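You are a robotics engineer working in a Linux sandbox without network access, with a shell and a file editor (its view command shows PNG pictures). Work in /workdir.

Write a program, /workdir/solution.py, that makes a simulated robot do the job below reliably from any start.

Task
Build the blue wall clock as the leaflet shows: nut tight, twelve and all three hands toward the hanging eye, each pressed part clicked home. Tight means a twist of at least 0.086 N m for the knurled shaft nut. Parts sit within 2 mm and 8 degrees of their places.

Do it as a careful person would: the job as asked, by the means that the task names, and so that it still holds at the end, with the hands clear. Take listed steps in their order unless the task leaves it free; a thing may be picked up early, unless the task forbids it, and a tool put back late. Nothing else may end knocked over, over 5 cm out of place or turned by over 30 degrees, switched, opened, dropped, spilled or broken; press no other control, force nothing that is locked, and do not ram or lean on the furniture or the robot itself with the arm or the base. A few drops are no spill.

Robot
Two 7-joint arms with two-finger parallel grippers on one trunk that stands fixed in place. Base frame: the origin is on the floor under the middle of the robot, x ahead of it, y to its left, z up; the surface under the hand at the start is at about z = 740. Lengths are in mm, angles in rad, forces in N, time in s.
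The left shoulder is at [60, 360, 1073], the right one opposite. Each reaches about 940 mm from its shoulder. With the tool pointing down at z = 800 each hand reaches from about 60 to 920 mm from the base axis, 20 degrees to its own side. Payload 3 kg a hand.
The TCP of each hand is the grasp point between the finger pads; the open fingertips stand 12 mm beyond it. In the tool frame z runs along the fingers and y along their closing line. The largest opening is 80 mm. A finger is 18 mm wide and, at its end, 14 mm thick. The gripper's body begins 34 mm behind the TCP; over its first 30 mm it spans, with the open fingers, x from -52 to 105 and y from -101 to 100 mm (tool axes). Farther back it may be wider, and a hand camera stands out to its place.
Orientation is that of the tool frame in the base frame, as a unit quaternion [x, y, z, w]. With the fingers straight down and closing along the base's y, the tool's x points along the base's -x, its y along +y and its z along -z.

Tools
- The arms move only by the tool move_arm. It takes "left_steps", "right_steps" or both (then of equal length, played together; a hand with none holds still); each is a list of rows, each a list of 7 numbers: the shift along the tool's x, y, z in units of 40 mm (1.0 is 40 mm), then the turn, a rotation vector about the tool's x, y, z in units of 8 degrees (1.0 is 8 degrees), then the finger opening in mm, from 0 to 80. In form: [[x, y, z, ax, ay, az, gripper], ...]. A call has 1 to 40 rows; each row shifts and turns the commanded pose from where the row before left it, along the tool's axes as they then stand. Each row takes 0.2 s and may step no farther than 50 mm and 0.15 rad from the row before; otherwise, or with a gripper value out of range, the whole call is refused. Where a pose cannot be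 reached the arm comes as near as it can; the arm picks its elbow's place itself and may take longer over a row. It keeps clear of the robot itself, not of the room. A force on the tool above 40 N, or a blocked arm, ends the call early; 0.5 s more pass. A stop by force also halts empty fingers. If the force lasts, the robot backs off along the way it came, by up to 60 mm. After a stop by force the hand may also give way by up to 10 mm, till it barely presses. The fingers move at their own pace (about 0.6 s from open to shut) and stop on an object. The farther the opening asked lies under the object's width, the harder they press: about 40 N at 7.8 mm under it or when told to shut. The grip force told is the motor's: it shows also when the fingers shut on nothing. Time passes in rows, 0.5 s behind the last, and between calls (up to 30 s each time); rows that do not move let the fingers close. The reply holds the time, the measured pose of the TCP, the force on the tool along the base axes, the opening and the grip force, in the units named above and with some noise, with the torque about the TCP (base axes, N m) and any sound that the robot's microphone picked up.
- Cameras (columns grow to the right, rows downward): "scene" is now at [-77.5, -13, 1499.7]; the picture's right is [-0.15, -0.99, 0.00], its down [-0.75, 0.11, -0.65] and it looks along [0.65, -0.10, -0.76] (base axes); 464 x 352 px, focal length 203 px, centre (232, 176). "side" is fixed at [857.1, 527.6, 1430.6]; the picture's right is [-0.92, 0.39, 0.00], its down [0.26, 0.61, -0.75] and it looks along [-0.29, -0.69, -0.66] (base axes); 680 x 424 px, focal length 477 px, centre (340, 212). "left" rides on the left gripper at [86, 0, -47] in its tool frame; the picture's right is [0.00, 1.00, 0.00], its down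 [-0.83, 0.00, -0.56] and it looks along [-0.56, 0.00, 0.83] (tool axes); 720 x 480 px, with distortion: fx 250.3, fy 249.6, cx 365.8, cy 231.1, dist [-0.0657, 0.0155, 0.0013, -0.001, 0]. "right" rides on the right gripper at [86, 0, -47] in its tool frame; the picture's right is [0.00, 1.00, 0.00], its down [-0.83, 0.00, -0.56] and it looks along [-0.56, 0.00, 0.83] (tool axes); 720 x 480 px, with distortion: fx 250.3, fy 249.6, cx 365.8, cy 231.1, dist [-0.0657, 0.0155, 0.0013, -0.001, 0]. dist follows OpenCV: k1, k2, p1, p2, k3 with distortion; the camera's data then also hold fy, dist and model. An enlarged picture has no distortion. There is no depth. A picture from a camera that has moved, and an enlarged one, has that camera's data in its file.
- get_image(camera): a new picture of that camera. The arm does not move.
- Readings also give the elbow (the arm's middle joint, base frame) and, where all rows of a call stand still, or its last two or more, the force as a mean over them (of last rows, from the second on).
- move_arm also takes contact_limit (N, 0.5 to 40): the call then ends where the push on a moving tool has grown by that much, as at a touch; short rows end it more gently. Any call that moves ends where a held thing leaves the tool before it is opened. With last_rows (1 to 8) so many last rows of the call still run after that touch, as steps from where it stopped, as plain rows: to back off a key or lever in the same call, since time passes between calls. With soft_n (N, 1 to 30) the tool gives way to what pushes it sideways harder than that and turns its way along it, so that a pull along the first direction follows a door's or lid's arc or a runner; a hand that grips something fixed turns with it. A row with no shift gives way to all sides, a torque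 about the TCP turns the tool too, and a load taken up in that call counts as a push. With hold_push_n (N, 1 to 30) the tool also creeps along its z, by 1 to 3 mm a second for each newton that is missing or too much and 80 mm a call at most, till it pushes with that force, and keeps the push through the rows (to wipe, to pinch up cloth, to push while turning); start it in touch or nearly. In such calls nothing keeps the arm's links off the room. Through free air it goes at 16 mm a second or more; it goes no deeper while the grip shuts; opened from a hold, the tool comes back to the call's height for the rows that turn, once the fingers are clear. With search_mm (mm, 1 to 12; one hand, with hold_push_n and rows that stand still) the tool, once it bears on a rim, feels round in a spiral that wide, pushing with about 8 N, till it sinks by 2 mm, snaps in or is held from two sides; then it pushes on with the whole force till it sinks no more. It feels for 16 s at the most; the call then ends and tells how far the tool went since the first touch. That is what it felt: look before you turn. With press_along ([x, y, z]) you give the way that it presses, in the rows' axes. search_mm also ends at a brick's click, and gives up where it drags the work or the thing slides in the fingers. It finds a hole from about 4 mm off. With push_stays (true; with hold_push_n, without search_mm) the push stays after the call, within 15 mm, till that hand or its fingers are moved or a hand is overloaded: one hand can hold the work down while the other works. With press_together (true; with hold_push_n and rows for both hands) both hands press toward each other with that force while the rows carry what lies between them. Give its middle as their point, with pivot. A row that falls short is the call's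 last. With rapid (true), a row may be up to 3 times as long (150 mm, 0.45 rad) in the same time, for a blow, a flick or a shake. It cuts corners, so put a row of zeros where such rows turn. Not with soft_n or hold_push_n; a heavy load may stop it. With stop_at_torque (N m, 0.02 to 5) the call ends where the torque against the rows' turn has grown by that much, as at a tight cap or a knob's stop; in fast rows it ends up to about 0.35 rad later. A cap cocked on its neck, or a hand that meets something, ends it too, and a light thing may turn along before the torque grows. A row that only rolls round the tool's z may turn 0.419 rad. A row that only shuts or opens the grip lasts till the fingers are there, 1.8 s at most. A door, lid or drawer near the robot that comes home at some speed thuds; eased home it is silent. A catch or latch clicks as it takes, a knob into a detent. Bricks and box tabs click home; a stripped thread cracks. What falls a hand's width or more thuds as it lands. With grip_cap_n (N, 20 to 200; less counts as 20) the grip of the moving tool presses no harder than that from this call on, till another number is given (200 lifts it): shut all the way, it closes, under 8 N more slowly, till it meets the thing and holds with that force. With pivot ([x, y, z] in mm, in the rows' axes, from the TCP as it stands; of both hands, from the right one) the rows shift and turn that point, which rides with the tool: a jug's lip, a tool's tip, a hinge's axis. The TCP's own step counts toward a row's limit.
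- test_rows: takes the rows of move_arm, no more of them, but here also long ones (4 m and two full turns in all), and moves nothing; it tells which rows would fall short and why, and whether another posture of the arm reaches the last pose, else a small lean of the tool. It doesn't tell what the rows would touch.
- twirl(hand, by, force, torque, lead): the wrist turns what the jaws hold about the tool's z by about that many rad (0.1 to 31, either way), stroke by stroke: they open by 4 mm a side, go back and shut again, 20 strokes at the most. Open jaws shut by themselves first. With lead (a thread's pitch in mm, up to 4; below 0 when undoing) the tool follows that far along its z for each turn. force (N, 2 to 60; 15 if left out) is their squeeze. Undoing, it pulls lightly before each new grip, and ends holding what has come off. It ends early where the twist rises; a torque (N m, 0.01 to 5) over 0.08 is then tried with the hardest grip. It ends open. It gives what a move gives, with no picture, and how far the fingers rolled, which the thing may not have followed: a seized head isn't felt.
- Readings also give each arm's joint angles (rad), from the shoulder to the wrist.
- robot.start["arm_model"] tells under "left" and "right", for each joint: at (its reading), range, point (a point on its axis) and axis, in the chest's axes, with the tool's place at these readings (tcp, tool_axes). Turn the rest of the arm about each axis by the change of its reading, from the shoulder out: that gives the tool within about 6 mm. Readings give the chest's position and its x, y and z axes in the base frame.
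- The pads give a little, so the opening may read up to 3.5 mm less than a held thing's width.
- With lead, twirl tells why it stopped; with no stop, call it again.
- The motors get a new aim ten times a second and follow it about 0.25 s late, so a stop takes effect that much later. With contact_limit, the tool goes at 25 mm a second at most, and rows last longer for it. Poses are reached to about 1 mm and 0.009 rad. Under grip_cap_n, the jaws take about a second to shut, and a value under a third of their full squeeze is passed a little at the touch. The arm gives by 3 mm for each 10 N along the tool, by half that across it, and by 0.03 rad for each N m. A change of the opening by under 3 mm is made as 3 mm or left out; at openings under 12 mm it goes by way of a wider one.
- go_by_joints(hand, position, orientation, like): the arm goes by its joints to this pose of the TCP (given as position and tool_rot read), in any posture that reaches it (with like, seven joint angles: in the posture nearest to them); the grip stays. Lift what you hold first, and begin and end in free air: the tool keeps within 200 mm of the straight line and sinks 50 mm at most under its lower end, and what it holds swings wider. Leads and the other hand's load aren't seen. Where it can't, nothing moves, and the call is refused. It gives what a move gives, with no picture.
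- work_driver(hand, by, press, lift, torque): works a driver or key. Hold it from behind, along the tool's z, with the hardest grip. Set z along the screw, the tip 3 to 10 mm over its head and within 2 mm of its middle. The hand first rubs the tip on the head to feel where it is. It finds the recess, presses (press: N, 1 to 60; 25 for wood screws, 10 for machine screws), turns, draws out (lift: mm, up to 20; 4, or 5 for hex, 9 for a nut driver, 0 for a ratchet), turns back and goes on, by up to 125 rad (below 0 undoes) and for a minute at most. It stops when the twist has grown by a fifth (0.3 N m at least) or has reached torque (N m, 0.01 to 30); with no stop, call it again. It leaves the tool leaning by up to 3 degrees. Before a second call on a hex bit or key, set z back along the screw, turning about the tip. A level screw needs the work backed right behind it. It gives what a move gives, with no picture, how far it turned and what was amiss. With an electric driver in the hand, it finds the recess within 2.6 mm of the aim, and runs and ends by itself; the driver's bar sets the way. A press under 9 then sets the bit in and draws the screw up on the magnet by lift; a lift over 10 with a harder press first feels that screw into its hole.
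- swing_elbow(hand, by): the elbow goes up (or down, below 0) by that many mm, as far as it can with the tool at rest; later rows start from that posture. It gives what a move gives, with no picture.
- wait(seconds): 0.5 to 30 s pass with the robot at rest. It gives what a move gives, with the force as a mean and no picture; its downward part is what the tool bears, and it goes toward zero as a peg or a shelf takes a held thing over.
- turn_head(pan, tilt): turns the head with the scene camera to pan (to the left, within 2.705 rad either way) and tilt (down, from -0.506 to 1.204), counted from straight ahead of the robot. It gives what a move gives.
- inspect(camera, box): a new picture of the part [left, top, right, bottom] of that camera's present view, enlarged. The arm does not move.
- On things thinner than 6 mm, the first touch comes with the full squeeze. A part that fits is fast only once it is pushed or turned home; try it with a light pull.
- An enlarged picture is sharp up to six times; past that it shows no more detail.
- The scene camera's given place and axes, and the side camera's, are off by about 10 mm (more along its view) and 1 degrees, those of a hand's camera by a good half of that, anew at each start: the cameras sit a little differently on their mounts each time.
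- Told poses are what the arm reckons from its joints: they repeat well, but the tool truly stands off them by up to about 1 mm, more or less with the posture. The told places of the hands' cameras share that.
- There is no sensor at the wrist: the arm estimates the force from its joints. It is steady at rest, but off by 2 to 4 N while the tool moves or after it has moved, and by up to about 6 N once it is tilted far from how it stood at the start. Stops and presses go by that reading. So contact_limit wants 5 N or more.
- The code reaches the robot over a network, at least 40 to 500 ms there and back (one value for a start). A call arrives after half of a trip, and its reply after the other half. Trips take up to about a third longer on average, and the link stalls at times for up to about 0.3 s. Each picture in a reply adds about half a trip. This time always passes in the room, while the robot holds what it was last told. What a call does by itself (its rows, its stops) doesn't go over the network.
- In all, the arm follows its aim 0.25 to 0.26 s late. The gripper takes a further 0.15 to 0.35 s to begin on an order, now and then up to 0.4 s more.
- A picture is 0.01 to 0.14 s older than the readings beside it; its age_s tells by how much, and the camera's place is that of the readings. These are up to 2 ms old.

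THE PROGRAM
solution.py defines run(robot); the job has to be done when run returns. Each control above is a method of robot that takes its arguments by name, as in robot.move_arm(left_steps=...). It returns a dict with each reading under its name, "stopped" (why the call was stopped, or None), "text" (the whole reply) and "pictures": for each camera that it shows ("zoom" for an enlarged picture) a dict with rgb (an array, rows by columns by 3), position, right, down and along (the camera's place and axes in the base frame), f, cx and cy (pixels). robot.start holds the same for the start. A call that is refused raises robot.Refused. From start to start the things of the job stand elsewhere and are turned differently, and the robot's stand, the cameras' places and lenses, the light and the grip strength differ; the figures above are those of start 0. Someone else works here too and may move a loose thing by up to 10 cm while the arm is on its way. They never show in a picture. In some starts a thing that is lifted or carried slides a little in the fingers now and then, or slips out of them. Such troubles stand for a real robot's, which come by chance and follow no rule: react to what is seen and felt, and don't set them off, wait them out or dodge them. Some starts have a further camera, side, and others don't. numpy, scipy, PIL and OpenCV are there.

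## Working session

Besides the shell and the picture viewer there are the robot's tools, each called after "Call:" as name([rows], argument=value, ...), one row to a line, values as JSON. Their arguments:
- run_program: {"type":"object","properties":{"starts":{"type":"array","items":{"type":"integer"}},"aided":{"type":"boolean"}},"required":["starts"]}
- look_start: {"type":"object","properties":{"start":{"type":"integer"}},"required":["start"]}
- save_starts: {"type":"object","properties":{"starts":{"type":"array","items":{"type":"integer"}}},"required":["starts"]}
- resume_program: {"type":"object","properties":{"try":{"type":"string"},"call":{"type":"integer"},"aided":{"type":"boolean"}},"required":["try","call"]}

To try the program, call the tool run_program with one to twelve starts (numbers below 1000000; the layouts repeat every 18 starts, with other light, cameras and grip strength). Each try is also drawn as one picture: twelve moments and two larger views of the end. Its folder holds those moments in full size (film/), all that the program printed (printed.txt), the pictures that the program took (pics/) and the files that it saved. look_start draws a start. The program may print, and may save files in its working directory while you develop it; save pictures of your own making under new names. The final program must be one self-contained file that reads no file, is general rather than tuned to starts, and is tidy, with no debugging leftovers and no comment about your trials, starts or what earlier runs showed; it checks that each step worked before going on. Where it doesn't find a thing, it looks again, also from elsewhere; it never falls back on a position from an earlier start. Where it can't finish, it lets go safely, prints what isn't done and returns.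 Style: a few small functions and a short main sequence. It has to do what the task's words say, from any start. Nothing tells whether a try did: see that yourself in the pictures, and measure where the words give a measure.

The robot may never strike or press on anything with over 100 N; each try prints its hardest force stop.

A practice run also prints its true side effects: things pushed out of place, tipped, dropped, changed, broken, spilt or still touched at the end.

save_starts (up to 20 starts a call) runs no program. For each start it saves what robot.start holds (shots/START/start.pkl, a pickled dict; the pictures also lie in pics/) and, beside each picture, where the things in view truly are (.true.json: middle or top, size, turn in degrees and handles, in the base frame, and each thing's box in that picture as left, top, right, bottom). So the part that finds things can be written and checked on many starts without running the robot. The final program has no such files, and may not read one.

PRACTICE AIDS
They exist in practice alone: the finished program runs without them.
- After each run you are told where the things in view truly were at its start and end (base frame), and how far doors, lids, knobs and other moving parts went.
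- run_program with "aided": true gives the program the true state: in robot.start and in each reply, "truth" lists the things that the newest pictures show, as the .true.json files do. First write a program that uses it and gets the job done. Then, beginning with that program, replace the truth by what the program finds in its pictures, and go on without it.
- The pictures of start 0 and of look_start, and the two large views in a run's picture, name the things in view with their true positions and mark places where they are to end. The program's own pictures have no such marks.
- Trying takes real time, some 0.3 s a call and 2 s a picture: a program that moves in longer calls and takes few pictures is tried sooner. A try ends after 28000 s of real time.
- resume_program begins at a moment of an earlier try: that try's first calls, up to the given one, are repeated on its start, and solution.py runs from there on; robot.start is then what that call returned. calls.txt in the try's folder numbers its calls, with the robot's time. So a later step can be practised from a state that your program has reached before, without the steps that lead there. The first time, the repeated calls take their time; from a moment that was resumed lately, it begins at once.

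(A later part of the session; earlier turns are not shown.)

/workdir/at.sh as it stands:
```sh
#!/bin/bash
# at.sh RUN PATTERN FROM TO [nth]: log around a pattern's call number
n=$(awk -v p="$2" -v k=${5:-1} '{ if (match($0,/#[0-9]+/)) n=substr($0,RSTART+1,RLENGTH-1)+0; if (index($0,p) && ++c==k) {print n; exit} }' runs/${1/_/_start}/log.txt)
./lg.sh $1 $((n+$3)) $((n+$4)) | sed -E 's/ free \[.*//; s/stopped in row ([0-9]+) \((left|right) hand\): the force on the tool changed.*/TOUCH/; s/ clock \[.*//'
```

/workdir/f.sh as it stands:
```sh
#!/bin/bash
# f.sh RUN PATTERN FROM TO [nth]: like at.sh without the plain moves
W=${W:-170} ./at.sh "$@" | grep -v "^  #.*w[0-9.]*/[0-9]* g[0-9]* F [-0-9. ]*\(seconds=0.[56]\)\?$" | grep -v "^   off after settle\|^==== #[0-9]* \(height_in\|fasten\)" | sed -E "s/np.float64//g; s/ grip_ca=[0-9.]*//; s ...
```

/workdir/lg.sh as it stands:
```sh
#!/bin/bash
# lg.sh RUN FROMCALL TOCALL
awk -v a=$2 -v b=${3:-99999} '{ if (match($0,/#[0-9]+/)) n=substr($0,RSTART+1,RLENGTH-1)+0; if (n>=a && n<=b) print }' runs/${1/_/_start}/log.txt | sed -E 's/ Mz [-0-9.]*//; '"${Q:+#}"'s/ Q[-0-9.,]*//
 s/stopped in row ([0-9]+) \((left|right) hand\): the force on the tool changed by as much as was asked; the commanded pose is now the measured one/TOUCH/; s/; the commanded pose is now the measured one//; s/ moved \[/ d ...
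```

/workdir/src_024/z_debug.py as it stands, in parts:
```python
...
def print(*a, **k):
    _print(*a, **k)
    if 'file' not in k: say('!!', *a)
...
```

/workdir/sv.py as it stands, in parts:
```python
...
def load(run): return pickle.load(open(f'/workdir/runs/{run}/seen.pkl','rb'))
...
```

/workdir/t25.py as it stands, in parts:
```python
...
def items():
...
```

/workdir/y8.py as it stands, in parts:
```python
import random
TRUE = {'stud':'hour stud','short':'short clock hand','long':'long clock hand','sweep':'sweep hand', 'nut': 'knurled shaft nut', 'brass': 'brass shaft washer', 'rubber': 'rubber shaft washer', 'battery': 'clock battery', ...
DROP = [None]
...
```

```bash
cd /workdir && W=170 ./at.sh 024_198 "short hand: the fingers do not" -9 0 1 | sed -E "s/np.float64//g" | cut -c1-190; echo; W=170 ./at.sh 024_198 "short hand: the fingers do not" -9 0 2 | cut -c1-190; echo;  W=170 ./at.sh 024_198 "draw_out short" 0 8 1 | cut -c1-190
```

```text
  #899 r [585.4 -170.3 816.1 | 67.2] w24.4/24 g0 F -1.5 0.3 -0.8
see#900 sight_up short hand [597.29 -144.0 743.58 | -110.1 -0.1 -1.1] q1.0 d[2.34 0.42 1.46 | 2.8 6.6 -6.5]
   truth [('short clock hand', [611.0, -148.0, 741.0], -111.0, 0), ('long clock hand', [563.0, -273.0, 760.0], -79.0, 0), ('sweep hand', [571.0, -328.0, 761.0], -79.0, 0)
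  #901 r [689.0 -98.7 886.6 | -54.9] w24.4/24 g0 F -0.9 -2.3 -1.9
see#902 see_clock dial [663.49 -63.54 772.6 | -144.9] q0.84 d[0.04 0.22 0.02 | 0.0]
==== #902 grab short hand
  #903 r [662.7 -166.0 812.0 | -21.8] w24.4/24 g0 F -1.0 -0.5 -1.6
see#904 sight_up short hand [597.55 -142.65 742.38 | -111.3] q0.97 d[0.8 -0.29 1.13 | 0.3]
  #905 r [597.4 -142.2 776.3 | -21.4] w24.4/24 g0 F -0.4 -1.1 -1.5
see#906 sight_up short hand [597.02 -142.24 742.46 | -111.3] q0.89 d[-0.18 -0.64 0.08 | 0.0]
  #907 r [597.5 -142.5 765.4 | -21.4] w24.4/24 g0 F -0.7 -0.5 0.5
  #908 r [597.4 -142.5 761.2 | -21.4] w24.4/24 g0 F -1.4 -1.1 -0.4 contact=8 | TOUCH
!! short hand: the fingers do not get down beside it
==== #908 recover short hand

  #918 r [585.1 -169.4 815.7 | 66.9] w30.3/30 g0 F -0.5 -0.7 -0.9
see#919 sight_up short hand [597.09 -143.6 743.13 | -110.2 0.1 -0.9] q0.98 d[1.84 0.14 1.26 | 2.7 6.2 -6.4]
   truth [('short clock hand', [611.0, -148.0, 741.0], -111.0, 0), ('long clock hand', [563.0, -273.0, 760.0], -79.0, 0), ('sweep hand', [571.0, -328.0, 761.0], -79.0, 0)
  #920 r [688.6 -98.7 886.8 | -54.9] w30.3/30 g0 F -2.2 -0.6 -0.7
see#921 see_clock dial [665.68 -60.36 772.6 | -145.9] q0.84 d[-3.62 -1.35 0.0 | -1.0]
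==== #921 grab short hand
  #922 r [663.0 -166.4 812.6 | -22.0] w24.4/24 g0 F -0.2 -0.2 -0.4
see#923 sight_up short hand [597.76 -142.44 742.93 | -111.3] q1.0 d[0.42 0.14 1.7 | 0.7]
  #924 r [597.8 -142.9 777.2 | -21.6] w24.4/24 g0 F -1.0 -1.1 -1.0
see#925 sight_up short hand [597.24 -142.3 742.72 | -111.3] q0.89 d[0.06 -0.54 -0.21 | -0.0]
  #926 r [597.7 -142.7 765.1 | -21.0] w24.4/24 g0 F -0.8 -1.6 -1.4
  #927 r [597.2 -142.9 761.2 | -21.1] w24.4/24 g0 F -0.3 -1.0 -0.3 contact=8 | TOUCH
!! short hand: the fingers do not get down beside it
==== #927 recover short hand

see#938 sight_up short hand [597.05 -143.93 743.55 | -110.1 -0.3 -1.0] q1.0 d[1.93 -0.16 1.66 | 2.3 2.5 -5.3]
==== #938 draw_out short hand
  #939 r [600.3 -144.9 814.9 | 120.4] w0.0/0 g27 F -1.8 -0.7 -0.4
  #940 r [600.9 -145.6 761.0 | 120.3] w0.0/0 g27 F -0.7 0.1 0.2 contact=6 | TOUCH
  #941 r [615.8 -172.3 761.3 | 120.3] w0.0/0 g26 F -5.3 5.4 4.8 hold_pu=5
  #942 r [615.8 -172.3 761.3 | 120.3] w0.0/0 g26 F -5.3 5.2 4.8
  #943 r [615.5 -173.0 761.0 | 120.3] w0.0/0 g26 F -5.4 3.4 2.8
  #944 r [616.1 -173.9 794.8 | 120.3] w0.0/0 g27 F -1.2 0.7 -2.1
  #945 r [596.6 -142.3 1009.9 | 0.1 14.6 0.1] w0.0/0 g26 F -1.6 -1.0 -1.1
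likely#946 short hand r130 [(0.41, 599, -142), (0.41, 619, -153), (0.23, 664, -55), (0.21, 704, -107), (0.2, 693, -88), (0.17, 687, -26)]
```

```bash
cd /workdir && for s in 199 204 208 214 215 210; do echo "== $s"; grep "^!!\|TRIAL\|draw_out\|   truth " runs/024_start$s/log.txt | sed -E "s/np.float64//g; s/ clock \[/ [/; s/'hour stud', //g; s/\.0([,\)\]])/\1/g; s/, \('(long|sweep)[^)]*\)//g" | cut -c1-130 | awk '{k=$0; if (k!=p) print; p=k}' | head -40; done
```

```text
== 199
TRIAL stud at 3 0.3
!! stud at 3: injected
   truth [([498.0, -48.0, 761.0], -95.0, 0), ([553.0, -45.0, 745.0], -75.0, 90), ([677.0, 15.0, 766.0], -42.0, 0), ([450.0, -88.0,
!! stud at 3: the fingers do not get down beside it
   truth [([498.0, -48.0, 761.0], -95.0, 0), ([553.0, -45.0, 745.0], -75.0, 90), ([689.0, 16.0, 766.0], -48.0, 0), ([450.0, -88.0,
!! stud at 3: the fingers do not get down beside it
==== #460 draw_out stud at 3 [625.94 7.30 739.66 | -81.2 0.0 0.0]
   truth [([498.0, -48.0, 761.0], -95.0, 0), ([555.0, -54.0, 745.0], -84.0, 90), ([689.0, 12.0, 766.0], -50.0, 0), ([450.0, -88.0,
!! stud at 3: the fingers do not get down beside it
   truth [([498.0, -48.0, 761.0], -95.0, 0), ([555.0, -54.0, 745.0], -84.0, 90), ([697.0, -24.0, 766.0], -72.0, 0), ([450.0, -88.0
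!! stud at 3: the fingers do not get down beside it
==== #516 draw_out stud at 3 [625.94 7.30 739.66 | -81.2 0.0 0.0]
   truth [([498.0, -48.0, 761.0], -95.0, 0), ([556.0, -63.0, 745.0], 94.0, 90), ([702.0, -29.0, 766.0], -76.0, 0), ([450.0, -88.0,
TRIAL short hand 0.7
!! short hand: injected
   truth [('short clock hand', [626.0, -35.0, 766.0], 76.0, 176)]
!! short hand: it is not seen in its seat
==== #735 draw_out short hand [657.73 -12.67 739.49 | -121.6 -0.0 0.0]
==== #750 draw_out short hand [657.73 -12.67 739.49 | -121.6 -0.0 0.0]
   truth [('short clock hand', [631.0, -20.0, 766.0], 74.0, 176)]
!! short hand: it is not where it was
==== #783 draw_out short hand [654.22 -11.85 739.60 | -125.0 -0.0 0.0]
==== #799 draw_out short hand [654.22 -11.85 739.60 | -125.0 -0.0 0.0]
   truth [('short clock hand', [632.0, -20.0, 766.0], 73.0, 176)]
!! short hand: it lies so that it cannot be taken
==== #832 draw_out short hand [654.22 -11.85 739.60 | -125.0 -0.0 0.0]
==== #845 draw_out short hand [654.22 -11.85 739.60 | -125.0 -0.0 0.0]
   truth [('short clock hand', [638.0, -26.0, 766.0], 31.0, 176)]
!! short hand: it lies so that it cannot be taken
==== #870 draw_out short hand [654.22 -11.85 739.60 | -125.0 -0.0 0.0]
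==== #883 draw_out short hand [654.22 -11.85 739.60 | -125.0 -0.0 0.0]
   truth [('short clock hand', [657.0, -55.0, 766.0], 32.0, 176)]
!! short hand: the fingers do not get down beside it
==== #914 draw_out short hand [654.22 -11.85 739.60 | -125.0 -0.0 0.0]
==== #931 draw_out short hand [654.22 -11.85 739.60 | -125.0 -0.0 0.0]
   truth [('short clock hand', [645.0, -35.0, 766.0], 35.0, 176)]
!! short hand: it lies so that it cannot be taken
==== #956 draw_out short hand [654.22 -11.85 739.60 | -125.0 -0.0 0.0]
==== #972 draw_out short hand [654.22 -11.85 739.60 | -125.0 -0.0 0.0]
   truth [('short clock hand', [636.0, 2.0, 767.0], 26.0, 178)]
== 204
!! stud at 6: it has not clicked
   truth [([544.0, 15.0, 761.0], -88.0, 0), ([778.0, 101.0, 767.0], -28.0, 0), ([742.0, 38.0, 767.0], -116.0, 0), ([680.0, 74.0, 7
TRIAL short hand 0.95
!! short hand: injected
   truth [('short clock hand', [743.0, 90.0, 776.0], -78.0, 6)]
TRIAL sweep hand 0.86
!! sweep hand: injected
   truth [('short clock hand', [744.0, 90.0, 776.0], -78.0, 0)]
!! sweep hand: it is not seen in its seat
==== #685 draw_out sweep hand [729.16 87.29 741.68 | -74.7 0.0 -0.0]
==== #703 draw_out sweep hand [729.16 87.29 741.68 | -74.7 0.0 -0.0]
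   truth [('short clock hand', [743.0, 91.0, 776.0], -78.0, 0)]
!! sweep hand: the fingers do not get down beside it
==== #741 draw_out sweep hand [729.16 87.29 741.68 | -74.7 0.0 -0.0]
==== #759 draw_out sweep hand [729.16 87.29 741.68 | -74.7 0.0 -0.0]
   truth [('short clock hand', [743.0, 92.0, 776.0], -78.0, 0)]
!! sweep hand: the fingers do not get down beside it
==== #808 draw_out sweep hand [729.16 87.29 741.68 | -74.7 0.0 -0.0]
==== #826 draw_out sweep hand [729.16 87.29 741.68 | -74.7 0.0 -0.0]
   truth [('short clock hand', [743.0, 92.0, 776.0], -78.0, 0)]
!! sweep hand: the fingers do not get down beside it
==== #874 draw_out sweep hand [727.66 89.56 741.55 | -74.9 0.0 -0.0]
==== #893 draw_out sweep hand [727.66 89.56 741.55 | -74.9 0.0 -0.0]
   truth [('short clock hand', [743.0, 92.0, 775.0], -78.0, 0)]
!! sweep hand: the fingers do not get down beside it
==== #945 draw_out sweep hand [727.83 89.31 740.57 | -74.8 0.0 -0.0]
==== #964 draw_out sweep hand [727.83 89.31 740.57 | -74.8 0.0 -0.0]
   truth [('short clock hand', [743.0, 93.0, 775.0], -78.0, 0)]
!! sweep hand: the fingers do not get down beside it
==== #1016 draw_out sweep hand [728.54 89.51 740.87 | -74.7 0.0 -0.0]
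==== #1040 draw_out sweep hand [728.54 89.51 740.87 | -74.7 0.0 -0.0]
   truth [('short clock hand', [743.0, 93.0, 775.0], -78.0, 0)]
!! sweep hand: the fingers do not get down beside it
==== #1090 draw_out sweep hand [728.54 89.51 740.87 | -74.7 0.0 -0.0]
==== #1109 draw_out sweep hand [728.54 89.51 740.87 | -74.7 0.0 -0.0]
   truth [('short clock hand', [743.0, 93.0, 775.0], -78.0, 0)]
!! sweep hand: the fingers do not get down beside it
==== #1155 draw_out sweep hand [728.54 89.51 740.87 | -74.7 0.0 -0.0]
==== #1174 draw_out sweep hand [728.54 89.51 740.87 | -74.7 0.0 -0.0]
   truth [('short clock hand', [743.0, 93.0, 775.0], -78.0, 0)]
== 208
TRIAL rubber washer 0.8
!! rubber washer: injected
   truth []
!! rubber washer: it is not seen in its seat
==== #243 draw_out rubber washer [743.32 53.87 740.29 | -90.3 -0.0 0.0]
==== #254 draw_out rubber washer [743.32 53.87 740.29 | -90.3 -0.0 0.0]
   truth []
!! rubber washer: the fingers do not get down beside it
==== #281 draw_out rubber washer [750.67 55.21 739.88 | -95.3 -0.0 0.0]
==== #290 draw_out rubber washer [750.67 55.21 739.88 | -95.3 -0.0 0.0]
   truth [('rubber shaft washer', [749.0, 110.0, 746.0], 125.0, 180), ('brass shaft washer', [592.0, 241.0, 760.0], -105.0, 0)]
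!! rubber washer: the fingers do not get down beside it
==== #317 draw_out rubber washer [756.22 60.17 739.29 | -100.1 -0.0 0.0]
==== #326 draw_out rubber washer [756.22 60.17 739.29 | -100.1 -0.0 0.0]
   truth [('rubber shaft washer', [753.0, 112.0, 746.0], 125.0, 180), ('brass shaft washer', [592.0, 241.0, 760.0], -105.0, 0)]
!! rubber washer: the fingers do not get down beside it
==== #355 draw_out rubber washer [759.50 62.20 739.84 | -101.1 -0.0 0.0]
==== #364 draw_out rubber washer [759.50 62.20 739.84 | -101.1 -0.0 0.0]
   truth []
!! rubber washer: the fingers do not get down beside it
==== #393 draw_out rubber washer [768.73 63.49 740.15 | -107.5 -0.0 0.0]
==== #406 draw_out rubber washer [768.73 63.49 740.15 | -107.5 -0.0 0.0]
   truth [('rubber shaft washer', [775.0, 115.0, 746.0], 115.0, 180), ('brass shaft washer', [592.0, 241.0, 760.0], -105.0, 0)]
!! rubber washer: the fingers do not get down beside it
==== #432 draw_out rubber washer [774.72 64.46 740.03 | -112.0 -0.0 0.0]
==== #440 draw_out rubber washer [774.72 64.46 740.03 | -112.0 -0.0 0.0]
   truth [('rubber shaft washer', [777.0, 114.0, 746.0], 114.0, 180), ('brass shaft washer', [592.0, 241.0, 760.0], -105.0, 0)]
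!! rubber washer: the fingers do not get down beside it
==== #470 draw_out rubber washer [776.08 63.44 740.14 | -113.1 -0.0 0.0]
==== #482 draw_out rubber washer [776.08 63.44 740.14 | -113.1 -0.0 0.0]
   truth []
!! rubber washer: the fingers do not get down beside it
==== #512 draw_out rubber washer [778.84 63.77 739.77 | -113.0 -0.0 0.0]
==== #520 draw_out rubber washer [778.84 63.77 739.77 | -113.0 -0.0 0.0]
   truth [('rubber shaft washer', [780.0, 114.0, 746.0], 114.0, 180), ('brass shaft washer', [592.0, 241.0, 760.0], -105.0, 0)]
!! rubber washer: the fingers do not get down beside it
==== #551 draw_out rubber washer [779.06 63.64 740.48 | -113.1 -0.0 0.0]
==== #563 draw_out rubber washer [779.06 63.64 740.48 | -113.1 -0.0 0.0]
   truth [('rubber shaft washer', [780.0, 115.0, 746.0], 115.0, 180), ('brass shaft washer', [592.0, 241.0, 760.0], -105.0, 0)]
!! rubber washer: the fingers do not get down beside it
== 214
!! stud at 3: it has not clicked
   truth [([576.0, 220.0, 767.0], -140.0, 0), ([526.0, 168.0, 767.0], -52.0, 0), ([369.0, -44.0, 761.0], -93.0, 0)]
TRIAL stud at 6 0.85
!! stud at 6: injected
   truth [([628.0, 185.0, 772.0], -178.0, 180), ([528.0, 169.0, 767.0], -52.0, 0), ([369.0, -44.0, 761.0], -94.0, 0)]
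!! stud at 6: it is not seen in its seat
==== #527 draw_out stud at 6 [579.58 170.58 741.82 | 91.4 0.0 -0.0]
   truth [([613.0, 185.0, 772.0], -178.0, 180), ([527.0, 169.0, 767.0], -52.0, 0), ([369.0, -44.0, 761.0], -94.0, 0)]
TRIAL stud at 9 0.43
!! stud at 9: injected
   truth [([527.0, 169.0, 767.0], -52.0, 0), ([474.0, 39.0, 744.0], -110.0, 49)]
TRIAL short hand 0.31
!! short hand: injected
==== #717 draw_out short hand [578.91 170.26 741.75 | 90.6 0.0 -0.0]
==== #730 draw_out short hand [578.91 170.26 741.75 | 90.6 0.0 -0.0]
   truth [('short clock hand', [473.0, -8.0, 741.0], -4.0, 0)]
!! short hand: the fingers do not get down beside it
   truth [('short clock hand', [473.0, -8.0, 741.0], -4.0, 0)]
!! short hand: the fingers do not get down beside it
==== #786 draw_out short hand [579.09 170.22 741.63 | 90.7 0.0 -0.0]
   truth [('short clock hand', [484.0, -7.0, 741.0], -4.0, 0)]
!! short hand: the fingers do not get down beside it
   truth [('short clock hand', [484.0, -7.0, 741.0], -4.0, 0)]
!! short hand: the fingers do not get down beside it
==== #843 draw_out short hand [579.02 170.37 741.73 | 90.7 0.0 -0.0]
==== #856 draw_out short hand [579.02 170.37 741.73 | 90.7 0.0 -0.0]
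   truth [('short clock hand', [484.0, -7.0, 741.0], -4.0, 0)]
!! short hand: the fingers do not get down beside it
==== #888 draw_out short hand [579.04 170.53 741.64 | 90.7 0.0 -0.0]
==== #901 draw_out short hand [579.04 170.53 741.64 | 90.7 0.0 -0.0]
   truth [('short clock hand', [484.0, -7.0, 741.0], -4.0, 0)]
!! short hand: the fingers do not get down beside it
==== #932 draw_out short hand [579.15 170.26 741.66 | 90.7 0.0 -0.0]
   truth [('short clock hand', [485.0, 22.0, 741.0], -4.0, 0)]
!! short hand: the fingers do not get down beside it
   truth [('short clock hand', [485.0, 22.0, 741.0], -4.0, 0)]
!! short hand: the fingers do not get down beside it
==== #984 draw_out short hand [578.98 170.29 741.57 | 90.7 0.0 -0.0]
   truth [('short clock hand', [485.0, 49.0, 741.0], -4.0, 0)]
!! short hand: the fingers do not get down beside it
== 215
TRIAL battery 0.63
!! battery: injected
   truth [('clock battery', [619.0, 207.0, 747.0], 177.0, 25)]
!! dial: it has left the fingers
   truth [('blue dial pan', [725.0, 252.0, 758.0], -95.0, 9), ('dial rest', [725.0, 303.0, 746.0], -99.0, 0)]
TRIAL brass washer 0.99
!! brass washer: injected
   truth [('rubber shaft washer', [728.0, 109.0, 763.0], -112.0, 0), ('brass shaft washer', [728.0, 108.0, 766.0], -110.0, 0)]
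TRIAL stud at 9 0.97
!! stud at 9: injected
   truth [([727.0, 59.0, 766.0], -147.0, 0), ([778.0, 110.0, 766.0], -57.0, 0), ([727.0, 161.0, 767.0], 171.0, 0), ([676.0, 110.0,
TRIAL short hand 0.44
!! short hand: injected
   truth [('short clock hand', [651.0, 26.0, 741.0], -91.0, 0)]
!! short hand: the fingers do not get down beside it
   truth [('short clock hand', [651.0, 26.0, 741.0], -91.0, 0)]
!! short hand: the fingers do not get down beside it
==== #643 draw_out short hand [726.66 111.34 739.47 | -90.0 0.0 -0.0]
   truth [('short clock hand', [662.0, 25.0, 741.0], -84.0, 0)]
!! short hand: the fingers do not get down beside it
   truth [('short clock hand', [662.0, 25.0, 741.0], -84.0, 0)]
!! short hand: the fingers do not get down beside it
==== #702 draw_out short hand [726.60 111.38 739.65 | -90.0 0.0 -0.0]
   truth [('short clock hand', [675.0, 26.0, 741.0], -46.0, 0)]
!! short hand: the fingers do not get down beside it
   truth [('short clock hand', [675.0, 26.0, 741.0], -46.0, 0)]
!! short hand: the fingers do not get down beside it
==== #763 draw_out short hand [726.39 110.99 739.48 | -90.0 0.0 -0.0]
!! short hand: the right arm did not get through
==== #787 draw_out short hand [726.39 110.99 739.48 | -90.0 0.0 -0.0]
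   truth [('short clock hand', [676.0, 0.0, 741.0], -47.0, 0)]
!! long hand: it is not where it was
   truth [('short clock hand', [741.0, 110.0, 775.0], -90.0, 0)]
!! sweep hand: it is not where it was
   truth [('short clock hand', [741.0, 114.0, 775.0], -90.0, 0)]
!! The clock is built.
== 210
!! movement: it has left the fingers
   truth [('quartz clock movement', [493.0, 77.0, 769.0], -84.0, 21)]
!! stud at 3: it has not clicked
   truth [([607.0, 49.0, 767.0], -150.0, 0), ([646.0, 110.0, 767.0], -32.0, 0), ([348.0, -65.0, 761.0], -90.0, 0)]
TRIAL short hand 0.48
!! short hand: injected
   truth [('short clock hand', [495.0, -1.0, 741.0], -72.0, 0)]
TRIAL long hand 0.27
!! long hand: injected
   truth [('short clock hand', [611.0, 101.0, 776.0], -77.0, 0)]
TRIAL sweep hand 0.39
!! sweep hand: injected
==== #708 draw_out sweep hand [595.08 98.18 741.45 | -77.3 -0.0 0.0]
==== #721 draw_out sweep hand [595.08 98.18 741.45 | -77.3 -0.0 0.0]
   truth [('short clock hand', [611.0, 101.0, 776.0], -77.0, 0)]
!! sweep hand: the fingers do not get down beside it
   truth [('short clock hand', [611.0, 101.0, 776.0], -77.0, 0)]
!! sweep hand: the fingers do not get down beside it
==== #769 draw_out sweep hand [595.08 98.18 741.45 | -77.3 -0.0 0.0]
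   truth [('short clock hand', [611.0, 101.0, 776.0], -77.0, 0)]
TRIAL bezel 0.63
!! bezel: injected
   truth [('glazed clock bezel', [592.0, -51.0, 747.0], -82.0, 0)]
!! The clock is built.
```

```bash
cd /workdir && cat sh.py | head -40; grep -n "likely#" runs/024_start214/log.txt | sed -n 1,30p | cut -c1-120; python3 - <<'E'
import json,glob
f=sorted(glob.glob('/workdir/shots/*/*.true.json'))[:1] or sorted(glob.glob('/workdir/shots/*/pics/*.true.json'))[:1]
print(f)
for g in glob.glob(f[0].rsplit('/',1)[0]+'/*side*.true.json')+glob.glob(f[0].rsplit('/',1)[0]+'/*scene*.true.json'):
    d=json.load(open(g))
    for t in (d if isinstance(d,list) else d.get('things',d)):
        print({k:v for k,v in t.items() if k not in('box',)})
    break
E
```

```text
# sh.py RUN call[,call..] [width] -> /tmp/a.png : seen entries drawn
import sys
from sv import *
import lib
def show(run,calls,size=520,crop=60,raw=False):
    S=load(run); ims=[]
    for c in calls:
        e=[e for e in S if e['call']==c][-1]; v=vw(run,e)
        if raw or e['kind']=='wide':
            im=np.clip(v.rgb,0,255).astype(np.uint8); im=cv2.resize(im,None,fx=size/im.shape[1],fy=size/im.shape[1],interpolation=cv2.INTER_AREA)
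        else: im=lib.draw(v,e['m'],P[e['name']].edges,crop,size)
        im=im.copy(); cv2.putText(im,f"{run[4:]} #{c} {e['name']} {e['agree']:.2f}",(4,14),0,.45,(255,255,0),1); ims.append(im)
    return ims
if __name__=='__main__':
    ims=[]; size=int(sys.argv[1]); cols=int(sys.argv[2])
    for a in sys.argv[3:]:
        run,cs=a.split(':'); raw=run.endswith('r'); run=run.rstrip('r'); run=run.replace('_','_start')
        ims+=show(run,[int(c) for c in cs.split(',')],size,raw=raw)
    H=max(i.shape[0] for i in ims); W=max(i.shape[1] for i in ims); rows=-(-len(ims)//cols)
    out=np.zeros((rows*H,cols*W,3),np.uint8)
    for k,i in enumerate(ims): out[k//cols*H:k//cols*H+i.shape[0],k%cols*W:k%cols*W+i.shape[1]]=i
    Image.fromarray(out).save('/tmp/a.png')
17:likely#21 case r130 []
18:likely#22 case r330 [(0.24, 834, -270), (0.21, 933, -96), (0.2, 585, -270), (0.19, 876, -69), (0.18, 743, -67), (0.17
22:likely#26 dial r130 []
23:likely#27 dial r330 [(0.42, 566, 339)]
26:likely#30 battery r130 []
27:likely#31 battery r330 [(0.14, 519, 163), (0.14, 498, 142), (0.14, 489, 166)]
29:likely#33 battery r130 [(0.62, 333, 238), (0.15, 312, 260), (0.15, 312, 248), (0.15, 328, 270)]
32:likely#36 rubber washer r130 [(0.85, 411, 324)]
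35:likely#39 brass washer r130 [(0.73, 410, 268), (0.43, 329, 256), (0.15, 412, 211)]
38:likely#42 nut r130 [(0.89, 411, 213), (0.38, 538, 185), (0.26, 536, 152), (0.21, 519, 350), (0.18, 541, 308)]
41:likely#45 movement r130 [(0.34, 397, 83), (0.2, 410, 88), (0.15, 414, 111), (0.15, 377, 90)]
44:likely#48 long hand r130 [(0.19, 414, 213), (0.15, 424, 86), (0.14, 394, 66), (0.13, 389, 105)]
45:likely#49 long hand r330 [(0.82, 362, -153), (0.62, 365, -98), (0.62, 401, -153), (0.53, 728, 207), (0.53, 392, -98),
48:likely#52 sweep hand r130 [(0.33, 359, -208), (0.24, 402, -208), (0.2, 386, -207)]
51:likely#55 short hand r130 [(0.67, 366, -95), (0.54, 390, -97), (0.44, 362, -151), (0.38, 401, -152), (0.36, 381, -150
54:likely#58 stud at 12 r130 [(0.8, 415, -4), (0.78, 412, -47), (0.73, 369, -44), (0.61, 371, -1)]
57:likely#61 stud at 3 r130 [(0.86, 411, -47), (0.85, 414, -4), (0.65, 370, -1), (0.64, 367, -44), (0.57, 543, -17), (0.
60:likely#64 stud at 6 r130 [(0.87, 416, -3), (0.86, 413, -46), (0.67, 372, 0), (0.57, 528, -53), (0.57, 545, -15), (0.5
63:likely#67 stud at 9 r130 [(0.89, 372, 0), (0.86, 415, -3), (0.83, 369, -43), (0.81, 412, -46), (0.38, 396, 81), (0.16
66:likely#70 bezel r130 []
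67:likely#71 bezel r330 [(0.37, 602, -57)]
645:likely#522 stud at 6 r130 [(0.86, 631, 184), (0.79, 579, 223), (0.52, 510, 168), (0.47, 528, 169), (0.23, 580, 171),
660:likely#535 stud at 6 r130 [(0.88, 579, 222), (0.79, 616, 184), (0.61, 509, 169), (0.48, 527, 168), (0.23, 581, 169),
766:likely#616 stud at 9 r130 [(0.78, 507, 168), (0.7, 530, 172), (0.7, 634, 174), (0.67, 475, 42), (0.64, 599, 9), (0.6
887:likely#712 short hand r130 [(0.68, 429, -15), (0.52, 443, 2)]
901:likely#725 short hand r130 [(0.31, 443, -14), (0.24, 456, 4)]
914:likely#737 short hand r130 [(0.33, 468, -21), (0.24, 467, 2)]
917:likely#740 short hand r330 [(0.61, 372, -155), (0.49, 409, -161), (0.37, 739, 292), (0.37, 751, 315), (0.36, 730, 19
942:likely#761 short hand r130 [(0.39, 470, -23), (0.29, 470, 0)]
965:likely#780 short hand r130 [(0.4, 469, -22), (0.29, 470, 0), (0.18, 375, -148)]
['/workdir/shots/0/pics/000_left.true.json']
{'name': 'wooden clock case', 'centre': [750.0, -16.0, 751.0], 'size': [136.0, 163.0, 23.0], 'yaw': -106.0, 'tilt': 0, 'foot_top_z': [740.0, 763.0]}
{'name': 'rubber shaft washer', 'centre': [560.0, 171.0, 760.0], 'size': [21.0, 21.0, 2.0], 'yaw': -90.0, 'tilt': 0, 'foot_top_z': [759.0, 761.0]}
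{'name': 'blue dial pan', 'centre': [715.0, 158.0, 760.0], 'size': [128.0, 128.0, 28.0], 'yaw': -83.0, 'tilt': 0, 'foot_top_z': [746.0, 774.0]}
{'name': 'brass shaft washer', 'centre': [561.0, 116.0, 760.0], 'size': [19.0, 19.0, 1.0], 'yaw': -90.0, 'tilt': 0, 'foot_top_z': [759.0, 760.0]}
{'name': 'quartz clock movement', 'centre': [579.0, -30.0, 759.0], 'size': [56.0, 66.0, 37.0], 'yaw': 17.0, 'tilt': 0, 'foot_top_z': [740.0, 777.0]}
{'name': 'clock battery', 'centre': [458.0, 83.0, 747.0], 'size': [50.0, 14.0, 14.0], 'yaw': -90.0, 'tilt': 0, 'foot_top_z': [740.0, 754.0]}
{'name': 'knurled shaft nut', 'centre': [561.0, 61.0, 762.0], 'size': [17.0, 17.0, 6.0], 'yaw': -90.0, 'tilt': 0, 'foot_top_z': [759.0, 764.0]}
{'name': 'hour stud', 'centre': [554.0, -120.0, 761.0], 'size': [11.0, 11.0, 11.0], 'yaw': -79.0, 'tilt': 0, 'foot_top_z': [756.0, 767.0]}
{'name': 'hour stud', 'centre': [510.0, -129.0, 761.0], 'size': [11.0, 11.0, 11.0], 'yaw': -79.0, 'tilt': 0, 'foot_top_z': [756.0, 767.0]}
{'name': 'hour stud', 'centre': [562.0, -164.0, 761.0], 'size': [11.0, 11.0, 11.0], 'yaw': -79.0, 'tilt': 0, 'foot_top_z': [756.0, 767.0]}
{'name': 'hour stud', 'centre': [519.0, -172.0, 761.0], 'size': [11.0, 11.0, 11.0], 'yaw': -79.0, 'tilt': 0, 'foot_top_z': [756.0, 767.0]}
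{'name': 'short clock hand', 'centre': [544.0, -221.0, 760.0], 'size': [11.0, 41.0, 3.0], 'yaw': -79.0, 'tilt': 0, 'foot_top_z': [759.0, 762.0]}
{'name': 'long clock hand', 'centre': [563.0, -274.0, 760.0], 'size': [10.0, 57.0, 3.0], 'yaw': -79.0, 'tilt': 0, 'foot_top_z': [759.0, 762.0]}
{'name': 'sweep hand', 'centre': [571.0, -328.0, 761.0], 'size': [9.0, 70.0, 4.0], 'yaw': -79.0, 'tilt': 0, 'foot_top_z': [759.0, 763.0]}
{'name': 'glazed clock bezel', 'centre': [724.0, -310.0, 747.0], 'size': [166.0, 134.0, 14.0], 'yaw': -89.0, 'tilt': 0, 'foot_top_z': [740.0, 755.0]}
{'name': 'washer board', 'centre': [560.0, 161.0, 750.0], 'size': [260.0, 100.0, 21.0], 'yaw': -90.0, 'tilt': 0, 'foot_top_z': [740.0, 761.0]}
```

```bash
cd /workdir && python3 - <<'E'
import json,glob
import numpy as np
for s in sorted(glob.glob('/workdir/shots/*'), key=lambda p:int(p.split('/')[-1]))[:18]:
    T={}
    for g in glob.glob(s+'/pics/*.true.json'):
        d=json.load(open(g))
        for t in (d if isinstance(d,list) else d.get('things',d)):
            T.setdefault(t['name'],{})[tuple(t['centre'])]=t
    out=[]
    def rel(b,t):
        a=np.radians(b['yaw']); d=np.subtract(t['centre'],b['centre'])[:2]
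        return (round(d[0]*np.cos(a)+d[1]*np.sin(a)), round(-d[0]*np.sin(a)+d[1]*np.cos(a)), round(t['yaw']-b['yaw']))
    if s.endswith('/0'): print(list(T))
    for n in T:
        if 'board' in n or 'rest' in n or 'stand' in n or 'leaflet' in n:
            for b in T[n].values():
                near=[(m.split()[0],rel(b,t)) for m in T for t in T[m].values() if m!=n and abs(rel(b,t)[0])<b['size'][0]/2 and abs(rel(b,t)[1])<b['size'][1]/2]
                if int(s.split('/')[-1]) in (0,1,6,10): print(s.split('/')[-1],n,b['size'],b['foot_top_z'],b['yaw'],near)
E
python3 sh.py 700 2 024_214r:712,725 024_198r:946,675
```

```text
['wooden clock case', 'rubber shaft washer', 'blue dial pan', 'brass shaft washer', 'quartz clock movement', 'clock battery', 'knurled shaft nut', 'hour stud', 'short clock hand', 'long clock hand', 'sweep hand', 'glazed clock bezel', 'washer board']
0 washer board [260.0, 100.0, 21.0] [740.0, 761.0] -90.0 [('rubber', (-10, 0, 0)), ('brass', (45, 1, 0)), ('knurled', (100, 1, 0))]
1 dial rest [72.0, 72.0, 12.0] [740.0, 752.0] -78.0 [('blue', (0, 0, 0))]
6 hands board [270.0, 100.0, 21.0] [740.0, 761.0] -88.0 [('hour', (-111, 22, 0)), ('hour', (-112, -22, 0)), ('hour', (-67, 21, 0)), ('hour', (-68, -23, 0)), ('short', (-14, -8, 0)), ('long', (40, 2, 0)), ('sweep', (95, -1, 0))]
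10 hands board [270.0, 100.0, 21.0] [740.0, 761.0] -91.0 [('hour', (-112, 21, 0)), ('hour', (-113, -23, 0)), ('hour', (-68, 22, 0)), ('hour', (-69, -22, 0)), ('short', (-16, -7, 0)), ('long', (40, 2, 0)), ('sweep', (95, -2, 0))]
```

View /tmp/a.png

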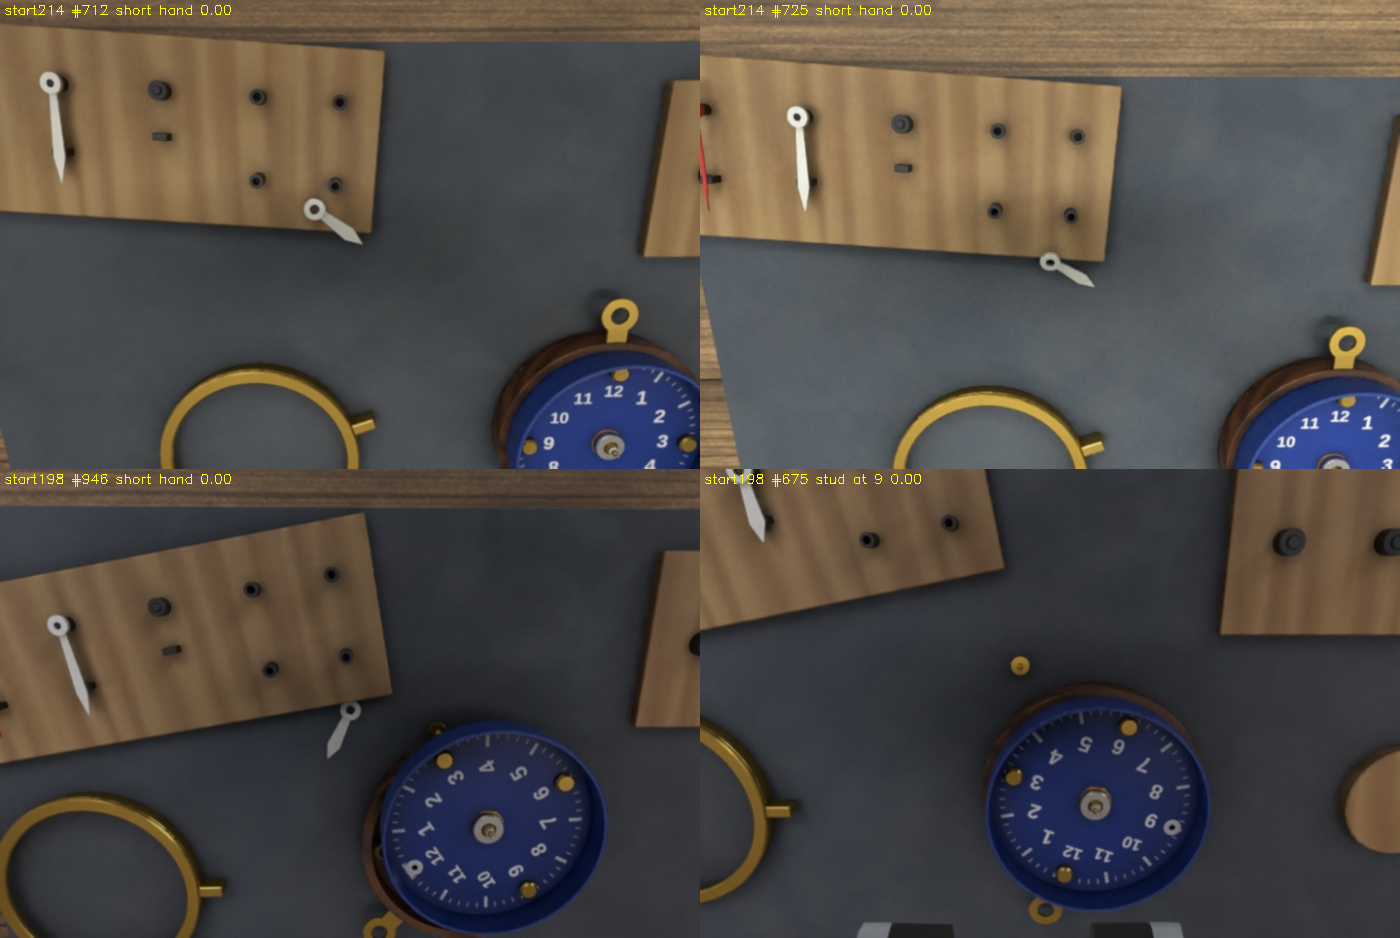

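```bash
cd /workdir && ./f.sh 024_199 "INJECT" 0 130 2 | grep -v "^likely\|see_clock" | cut -c1-150 | head -70
```

```text
==== #711 insert short hand
INJECT drop at row 5 of 8
!! short hand: injected
==== #712 recover short hand
   truth [('short clock hand', [626.0, -35.0, 766.0], 76.0, 176), ('long clock hand', [464.0, -198.0, 760.0], -95.0, 0), ('sweep hand', [456.0, -253.0
see#718 height_in_seat short hand [656.21 -11.61 776.03 | -118.5] q0.19 d[-0.23 -1.41 0.09 | 3.1]
see#721 height_in_seat short hand [657.95 -11.45 779.9 | -118.8] q0.21 d[-1.15 -0.45 4.31 | 2.9]
   check z inf
!! short hand: it is not seen in its seat
==== #721 recover short hand
see#728 seek short hand [794.02 117.46 748.05 | 13.0 3.7 13.6] q0.32 d[6.56 10.79 -11.95 | 13.0 3.7 13.6]
see#729 seek short hand [783.1 -68.49 747.63 | -8.0 -1.8 -13.2] q0.32 d[6.64 3.84 -12.37 | -8.0 -1.8 -13.2]
see#730 seek short hand [755.67 -120.28 783.72 | -173.2 0.1 -3.3] q0.56 d[17.79 -9.05 23.72 | 6.8 0.1 -3.3]
see#731 seek short hand [614.73 -31.67 754.09 | -106.4 -5.9 11.5] q0.87 d[-0.7 0.15 -5.91 | -6.4 -5.9 11.5]
see#733 sight_up short hand [610.76 -31.4 767.23 | -104.9 -2.0 -7.3] q0.81 d[2.21 -1.21 13.5 | 0.7 4.1 -18.7]
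see#735 sight_up short hand [610.75 -31.67 767.34 | -105.0 -0.9 -4.4] q0.73 d[-0.26 0.04 -0.11 | -0.1 1.2 -2.9]
==== #735 draw_out short hand
  #737 r [615.0 -31.2 780.3 | -179.8] w0.0/0 g26 F -0.4 -1.2 2.6 contact=6 | TOUCH
  #738 r [647.6 -31.2 780.4 | -179.7] w0.0/0 g26 F -5.6 -1.2 4.3 hold_pu=5
see#743 seek short hand [645.53 -31.81 761.89 | -105.8 0.3 17.6] q0.76 d[-0.47 -0.7 1.89 | -5.8 0.3 17.6]
see#744 seek short hand [686.07 -41.89 735.78 | 71.9 -9.6 9.2] q0.26 d[-1.67 -16.47 -24.22 | -8.1 -9.6 9.2]
see#745 seek short hand [703.93 7.24 748.12 | 40.7 18.7 -1.7] q0.31 d[6.01 -0.3 -11.88 | 0.7 18.7 -1.7]
see#746 seek short hand [714.81 -11.48 734.46 | 14.2 0.9 16.0] q0.29 d[12.0 0.84 -25.54 | 4.2 0.9 16.0]
see#748 sight_up short hand [642.58 -30.77 767.3 | -105.4 15.0 -0.3] q0.77 d[-0.23 -1.35 6.09 | -4.1 14.1 -18.4]
see#750 sight_up short hand [642.32 -31.71 770.17 | -105.0 -2.7 -3.6] q0.75 d[0.2 -0.02 3.03 | 0.3 -17.7 -3.4]
==== #750 draw_out short hand
  #753 l [635.8 -30.7 780.4 | -30.3] w0.0/0 g25 F 0.0 -0.2 1.7 contact=6 | TOUCH
   tips after lower [26.8 -9.3 -5.99 | 91.4]
  #754 l [609.4 -14.8 780.3 | -30.2] w0.0/0 g25 F 6.6 -3.2 4.6 hold_pu=5
see#760 seek short hand [789.46 -97.78 735.79 | 59.1 77.5 57.4] q0.31 d[16.99 -6.12 -24.21 | 59.1 77.5 57.4]
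see#761 seek short hand [616.49 -16.0 770.61 | -105.9 -6.0 -0.0] q0.74 d[0.39 -3.03 10.61 | 4.1 -6.0 -0.0]
see#762 seek short hand [648.06 -22.63 750.41 | 83.2 8.0 11.1] q0.23 d[3.83 -4.56 -9.59 | 13.2 8.0 11.1]
see#763 seek short hand [660.91 -18.44 758.74 | 31.6 77.3 -74.7] q0.34 d[-2.08 2.41 -1.26 | -78.4 77.3 -74.7]
see#765 sight_up short hand [616.49 -16.81 766.63 | -105.4 -16.1 -0.4] q0.82 d[0.36 0.23 -4.04 | 0.5 -10.1 -0.3]
see#767 sight_up short hand [613.81 -19.98 757.93 | -104.7 1.1 14.5] q0.34 d[1.2 -1.68 -9.41 | 0.8 17.2 15.0]
   truth [('short clock hand', [631.0, -20.0, 766.0], 74.0, 176), ('long clock hand', [464.0, -198.0, 760.0], -95.0, 0), ('sweep hand', [456.0, -253.0
==== #770 grab short hand
see#772 sight_up short hand [613.31 -15.98 760.89 | -105.7 -2.2 14.8] q0.39 d[-1.43 -1.82 1.08 | -1.6]
!! short hand: it is not where it was
==== #772 recover short hand
see#779 seek short hand [619.31 -17.04 759.79 | -107.0 -0.1 16.1] q0.81 d[0.02 0.41 -0.21 | 3.0 -0.1 16.1]
see#781 sight_up short hand [616.59 -15.95 766.65 | -106.9 15.5 0.8] q0.77 d[-0.23 -0.91 7.4 | -4.4 15.0 -15.8]
see#783 sight_up short hand [616.18 -16.87 770.07 | -143.3 -80.2 29.8] q0.63 d[0.04 -0.08 3.56 | 33.2 80.9 38.8]
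==== #783 draw_out short hand
  #785 r [620.3 -18.6 780.4 | 149.8] w0.0/0 g26 F 0.4 -1.9 1.5 contact=6 | TOUCH
   tips after lower [25.0 -23.96 -6.1 | -85.2]
  #786 r [648.3 -34.8 780.1 | 149.9] w0.0/0 g26 F -4.1 -1.4 7.0 hold_pu=5
see#792 seek short hand [645.84 -31.92 761.85 | -108.5 1.0 19.4] q0.74 d[0.43 -1.27 1.85 | 1.5 1.0 19.4]
see#793 seek short hand [678.25 -44.64 749.69 | 62.2 -1.4 15.9] q0.27 d[1.44 -3.87 -10.31 | 2.2 -1.4 15.9]
see#794 seek short hand [692.02 -36.1 753.71 | 91.3 7.3 -12.4] q0.26 d[-1.46 -1.62 -6.29 | -8.7 7.3 -12.4]
see#795 seek short hand [697.11 4.99 748.09 | 38.2 17.6 -1.0] q0.31 d[4.9 -0.27 -11.91 | -1.8 17.6 -1.0]
see#797 sight_up short hand [643.12 -30.54 767.06 | -108.3 14.4 -0.3] q0.76 d[-0.54 -1.12 5.91 | -4.4 12.7 -20.1]
see#799 sight_up short hand [642.79 -31.45 770.39 | -143.6 -79.4 28.5] q0.82 d[0.11 -0.04 3.46 | 47.9 81.4 54.0]
==== #799 draw_out short hand
  #802 l [639.4 -30.0 780.2 | -30.0] w0.0/0 g25 F 0.6 -0.6 0.8 contact=6 | TOUCH
   tips after lower [23.38 -1.78 -6.3 | 95.0]
  #803 l [611.3 -13.5 780.3 | -30.0] w0.0/0 g25 F 2.6 -3.1 4.7 hold_pu=5
see#809 seek short hand [791.27 -92.08 735.33 | 42.9 81.5 43.8] q0.29 d[18.43 -2.73 -24.67 | 42.9 81.5 43.8]
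see#810 seek short hand [756.84 -58.12 785.39 | 179.5 -5.7 -8.4] q0.36 d[16.01 -10.23 25.39 | -0.5 -5.7 -8.4]
see#811 seek short hand [622.65 -16.52 756.43 | -107.2 1.1 4.4] q0.74 d[0.48 2.09 -3.57 | 2.8 1.1 4.4]
see#812 seek short hand [655.11 -24.15 735.51 | 78.6 2.6 -14.0] q0.29 d[3.1 -10.86 -24.49 | 8.6 2.6 -14.0]
see#814 sight_up short hand [616.91 -16.35 765.35 | -107.7 -13.2 -8.4] q0.76 d[1.36 -4.83 9.35 | 0.7 -14.2 -13.0]
see#816 sight_up short hand [617.92 -14.89 770.51 | -116.3 84.7 -10.5] q0.7 d[-0.48 -0.28 5.43 | -43.7 -79.1 46.2]
   truth [('short clock hand', [632.0, -20.0, 766.0], 73.0, 176), ('long clock hand', [464.0, -198.0, 760.0], -95.0, 0), ('sweep hand', [456.0, -253.0
!! short hand: it lies so that it cannot be taken
==== #816 recover short hand
see#823 seek short hand [621.13 -16.31 761.19 | -107.6 -0.5 18.0] q0.73 d[0.66 -0.6 1.19 | 2.4 -0.5 18.0]
see#824 seek short hand [652.18 -26.84 738.82 | 65.7 -1.6 -4.6] q0.24 d[-0.29 -7.83 -21.18 | -4.3 -1.6 -4.6]
see#825 seek short hand [661.41 -18.69 758.74 | -172.2 75.6 80.0] q0.34 d[-2.71 3.67 -1.26 | 77.8 75.6 80.0]
see#826 seek short hand [703.23 -15.43 747.38 | -119.5 -76.7 -82.1] q0.37 d[-7.4 -1.05 -12.62 | 80.5 -76.7 -82.1]
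```

```bash
cd /workdir && python3 sh.py 460 3 024_199:733,735,748,750,765,767,781,783,799
```

```text
(no output)
```

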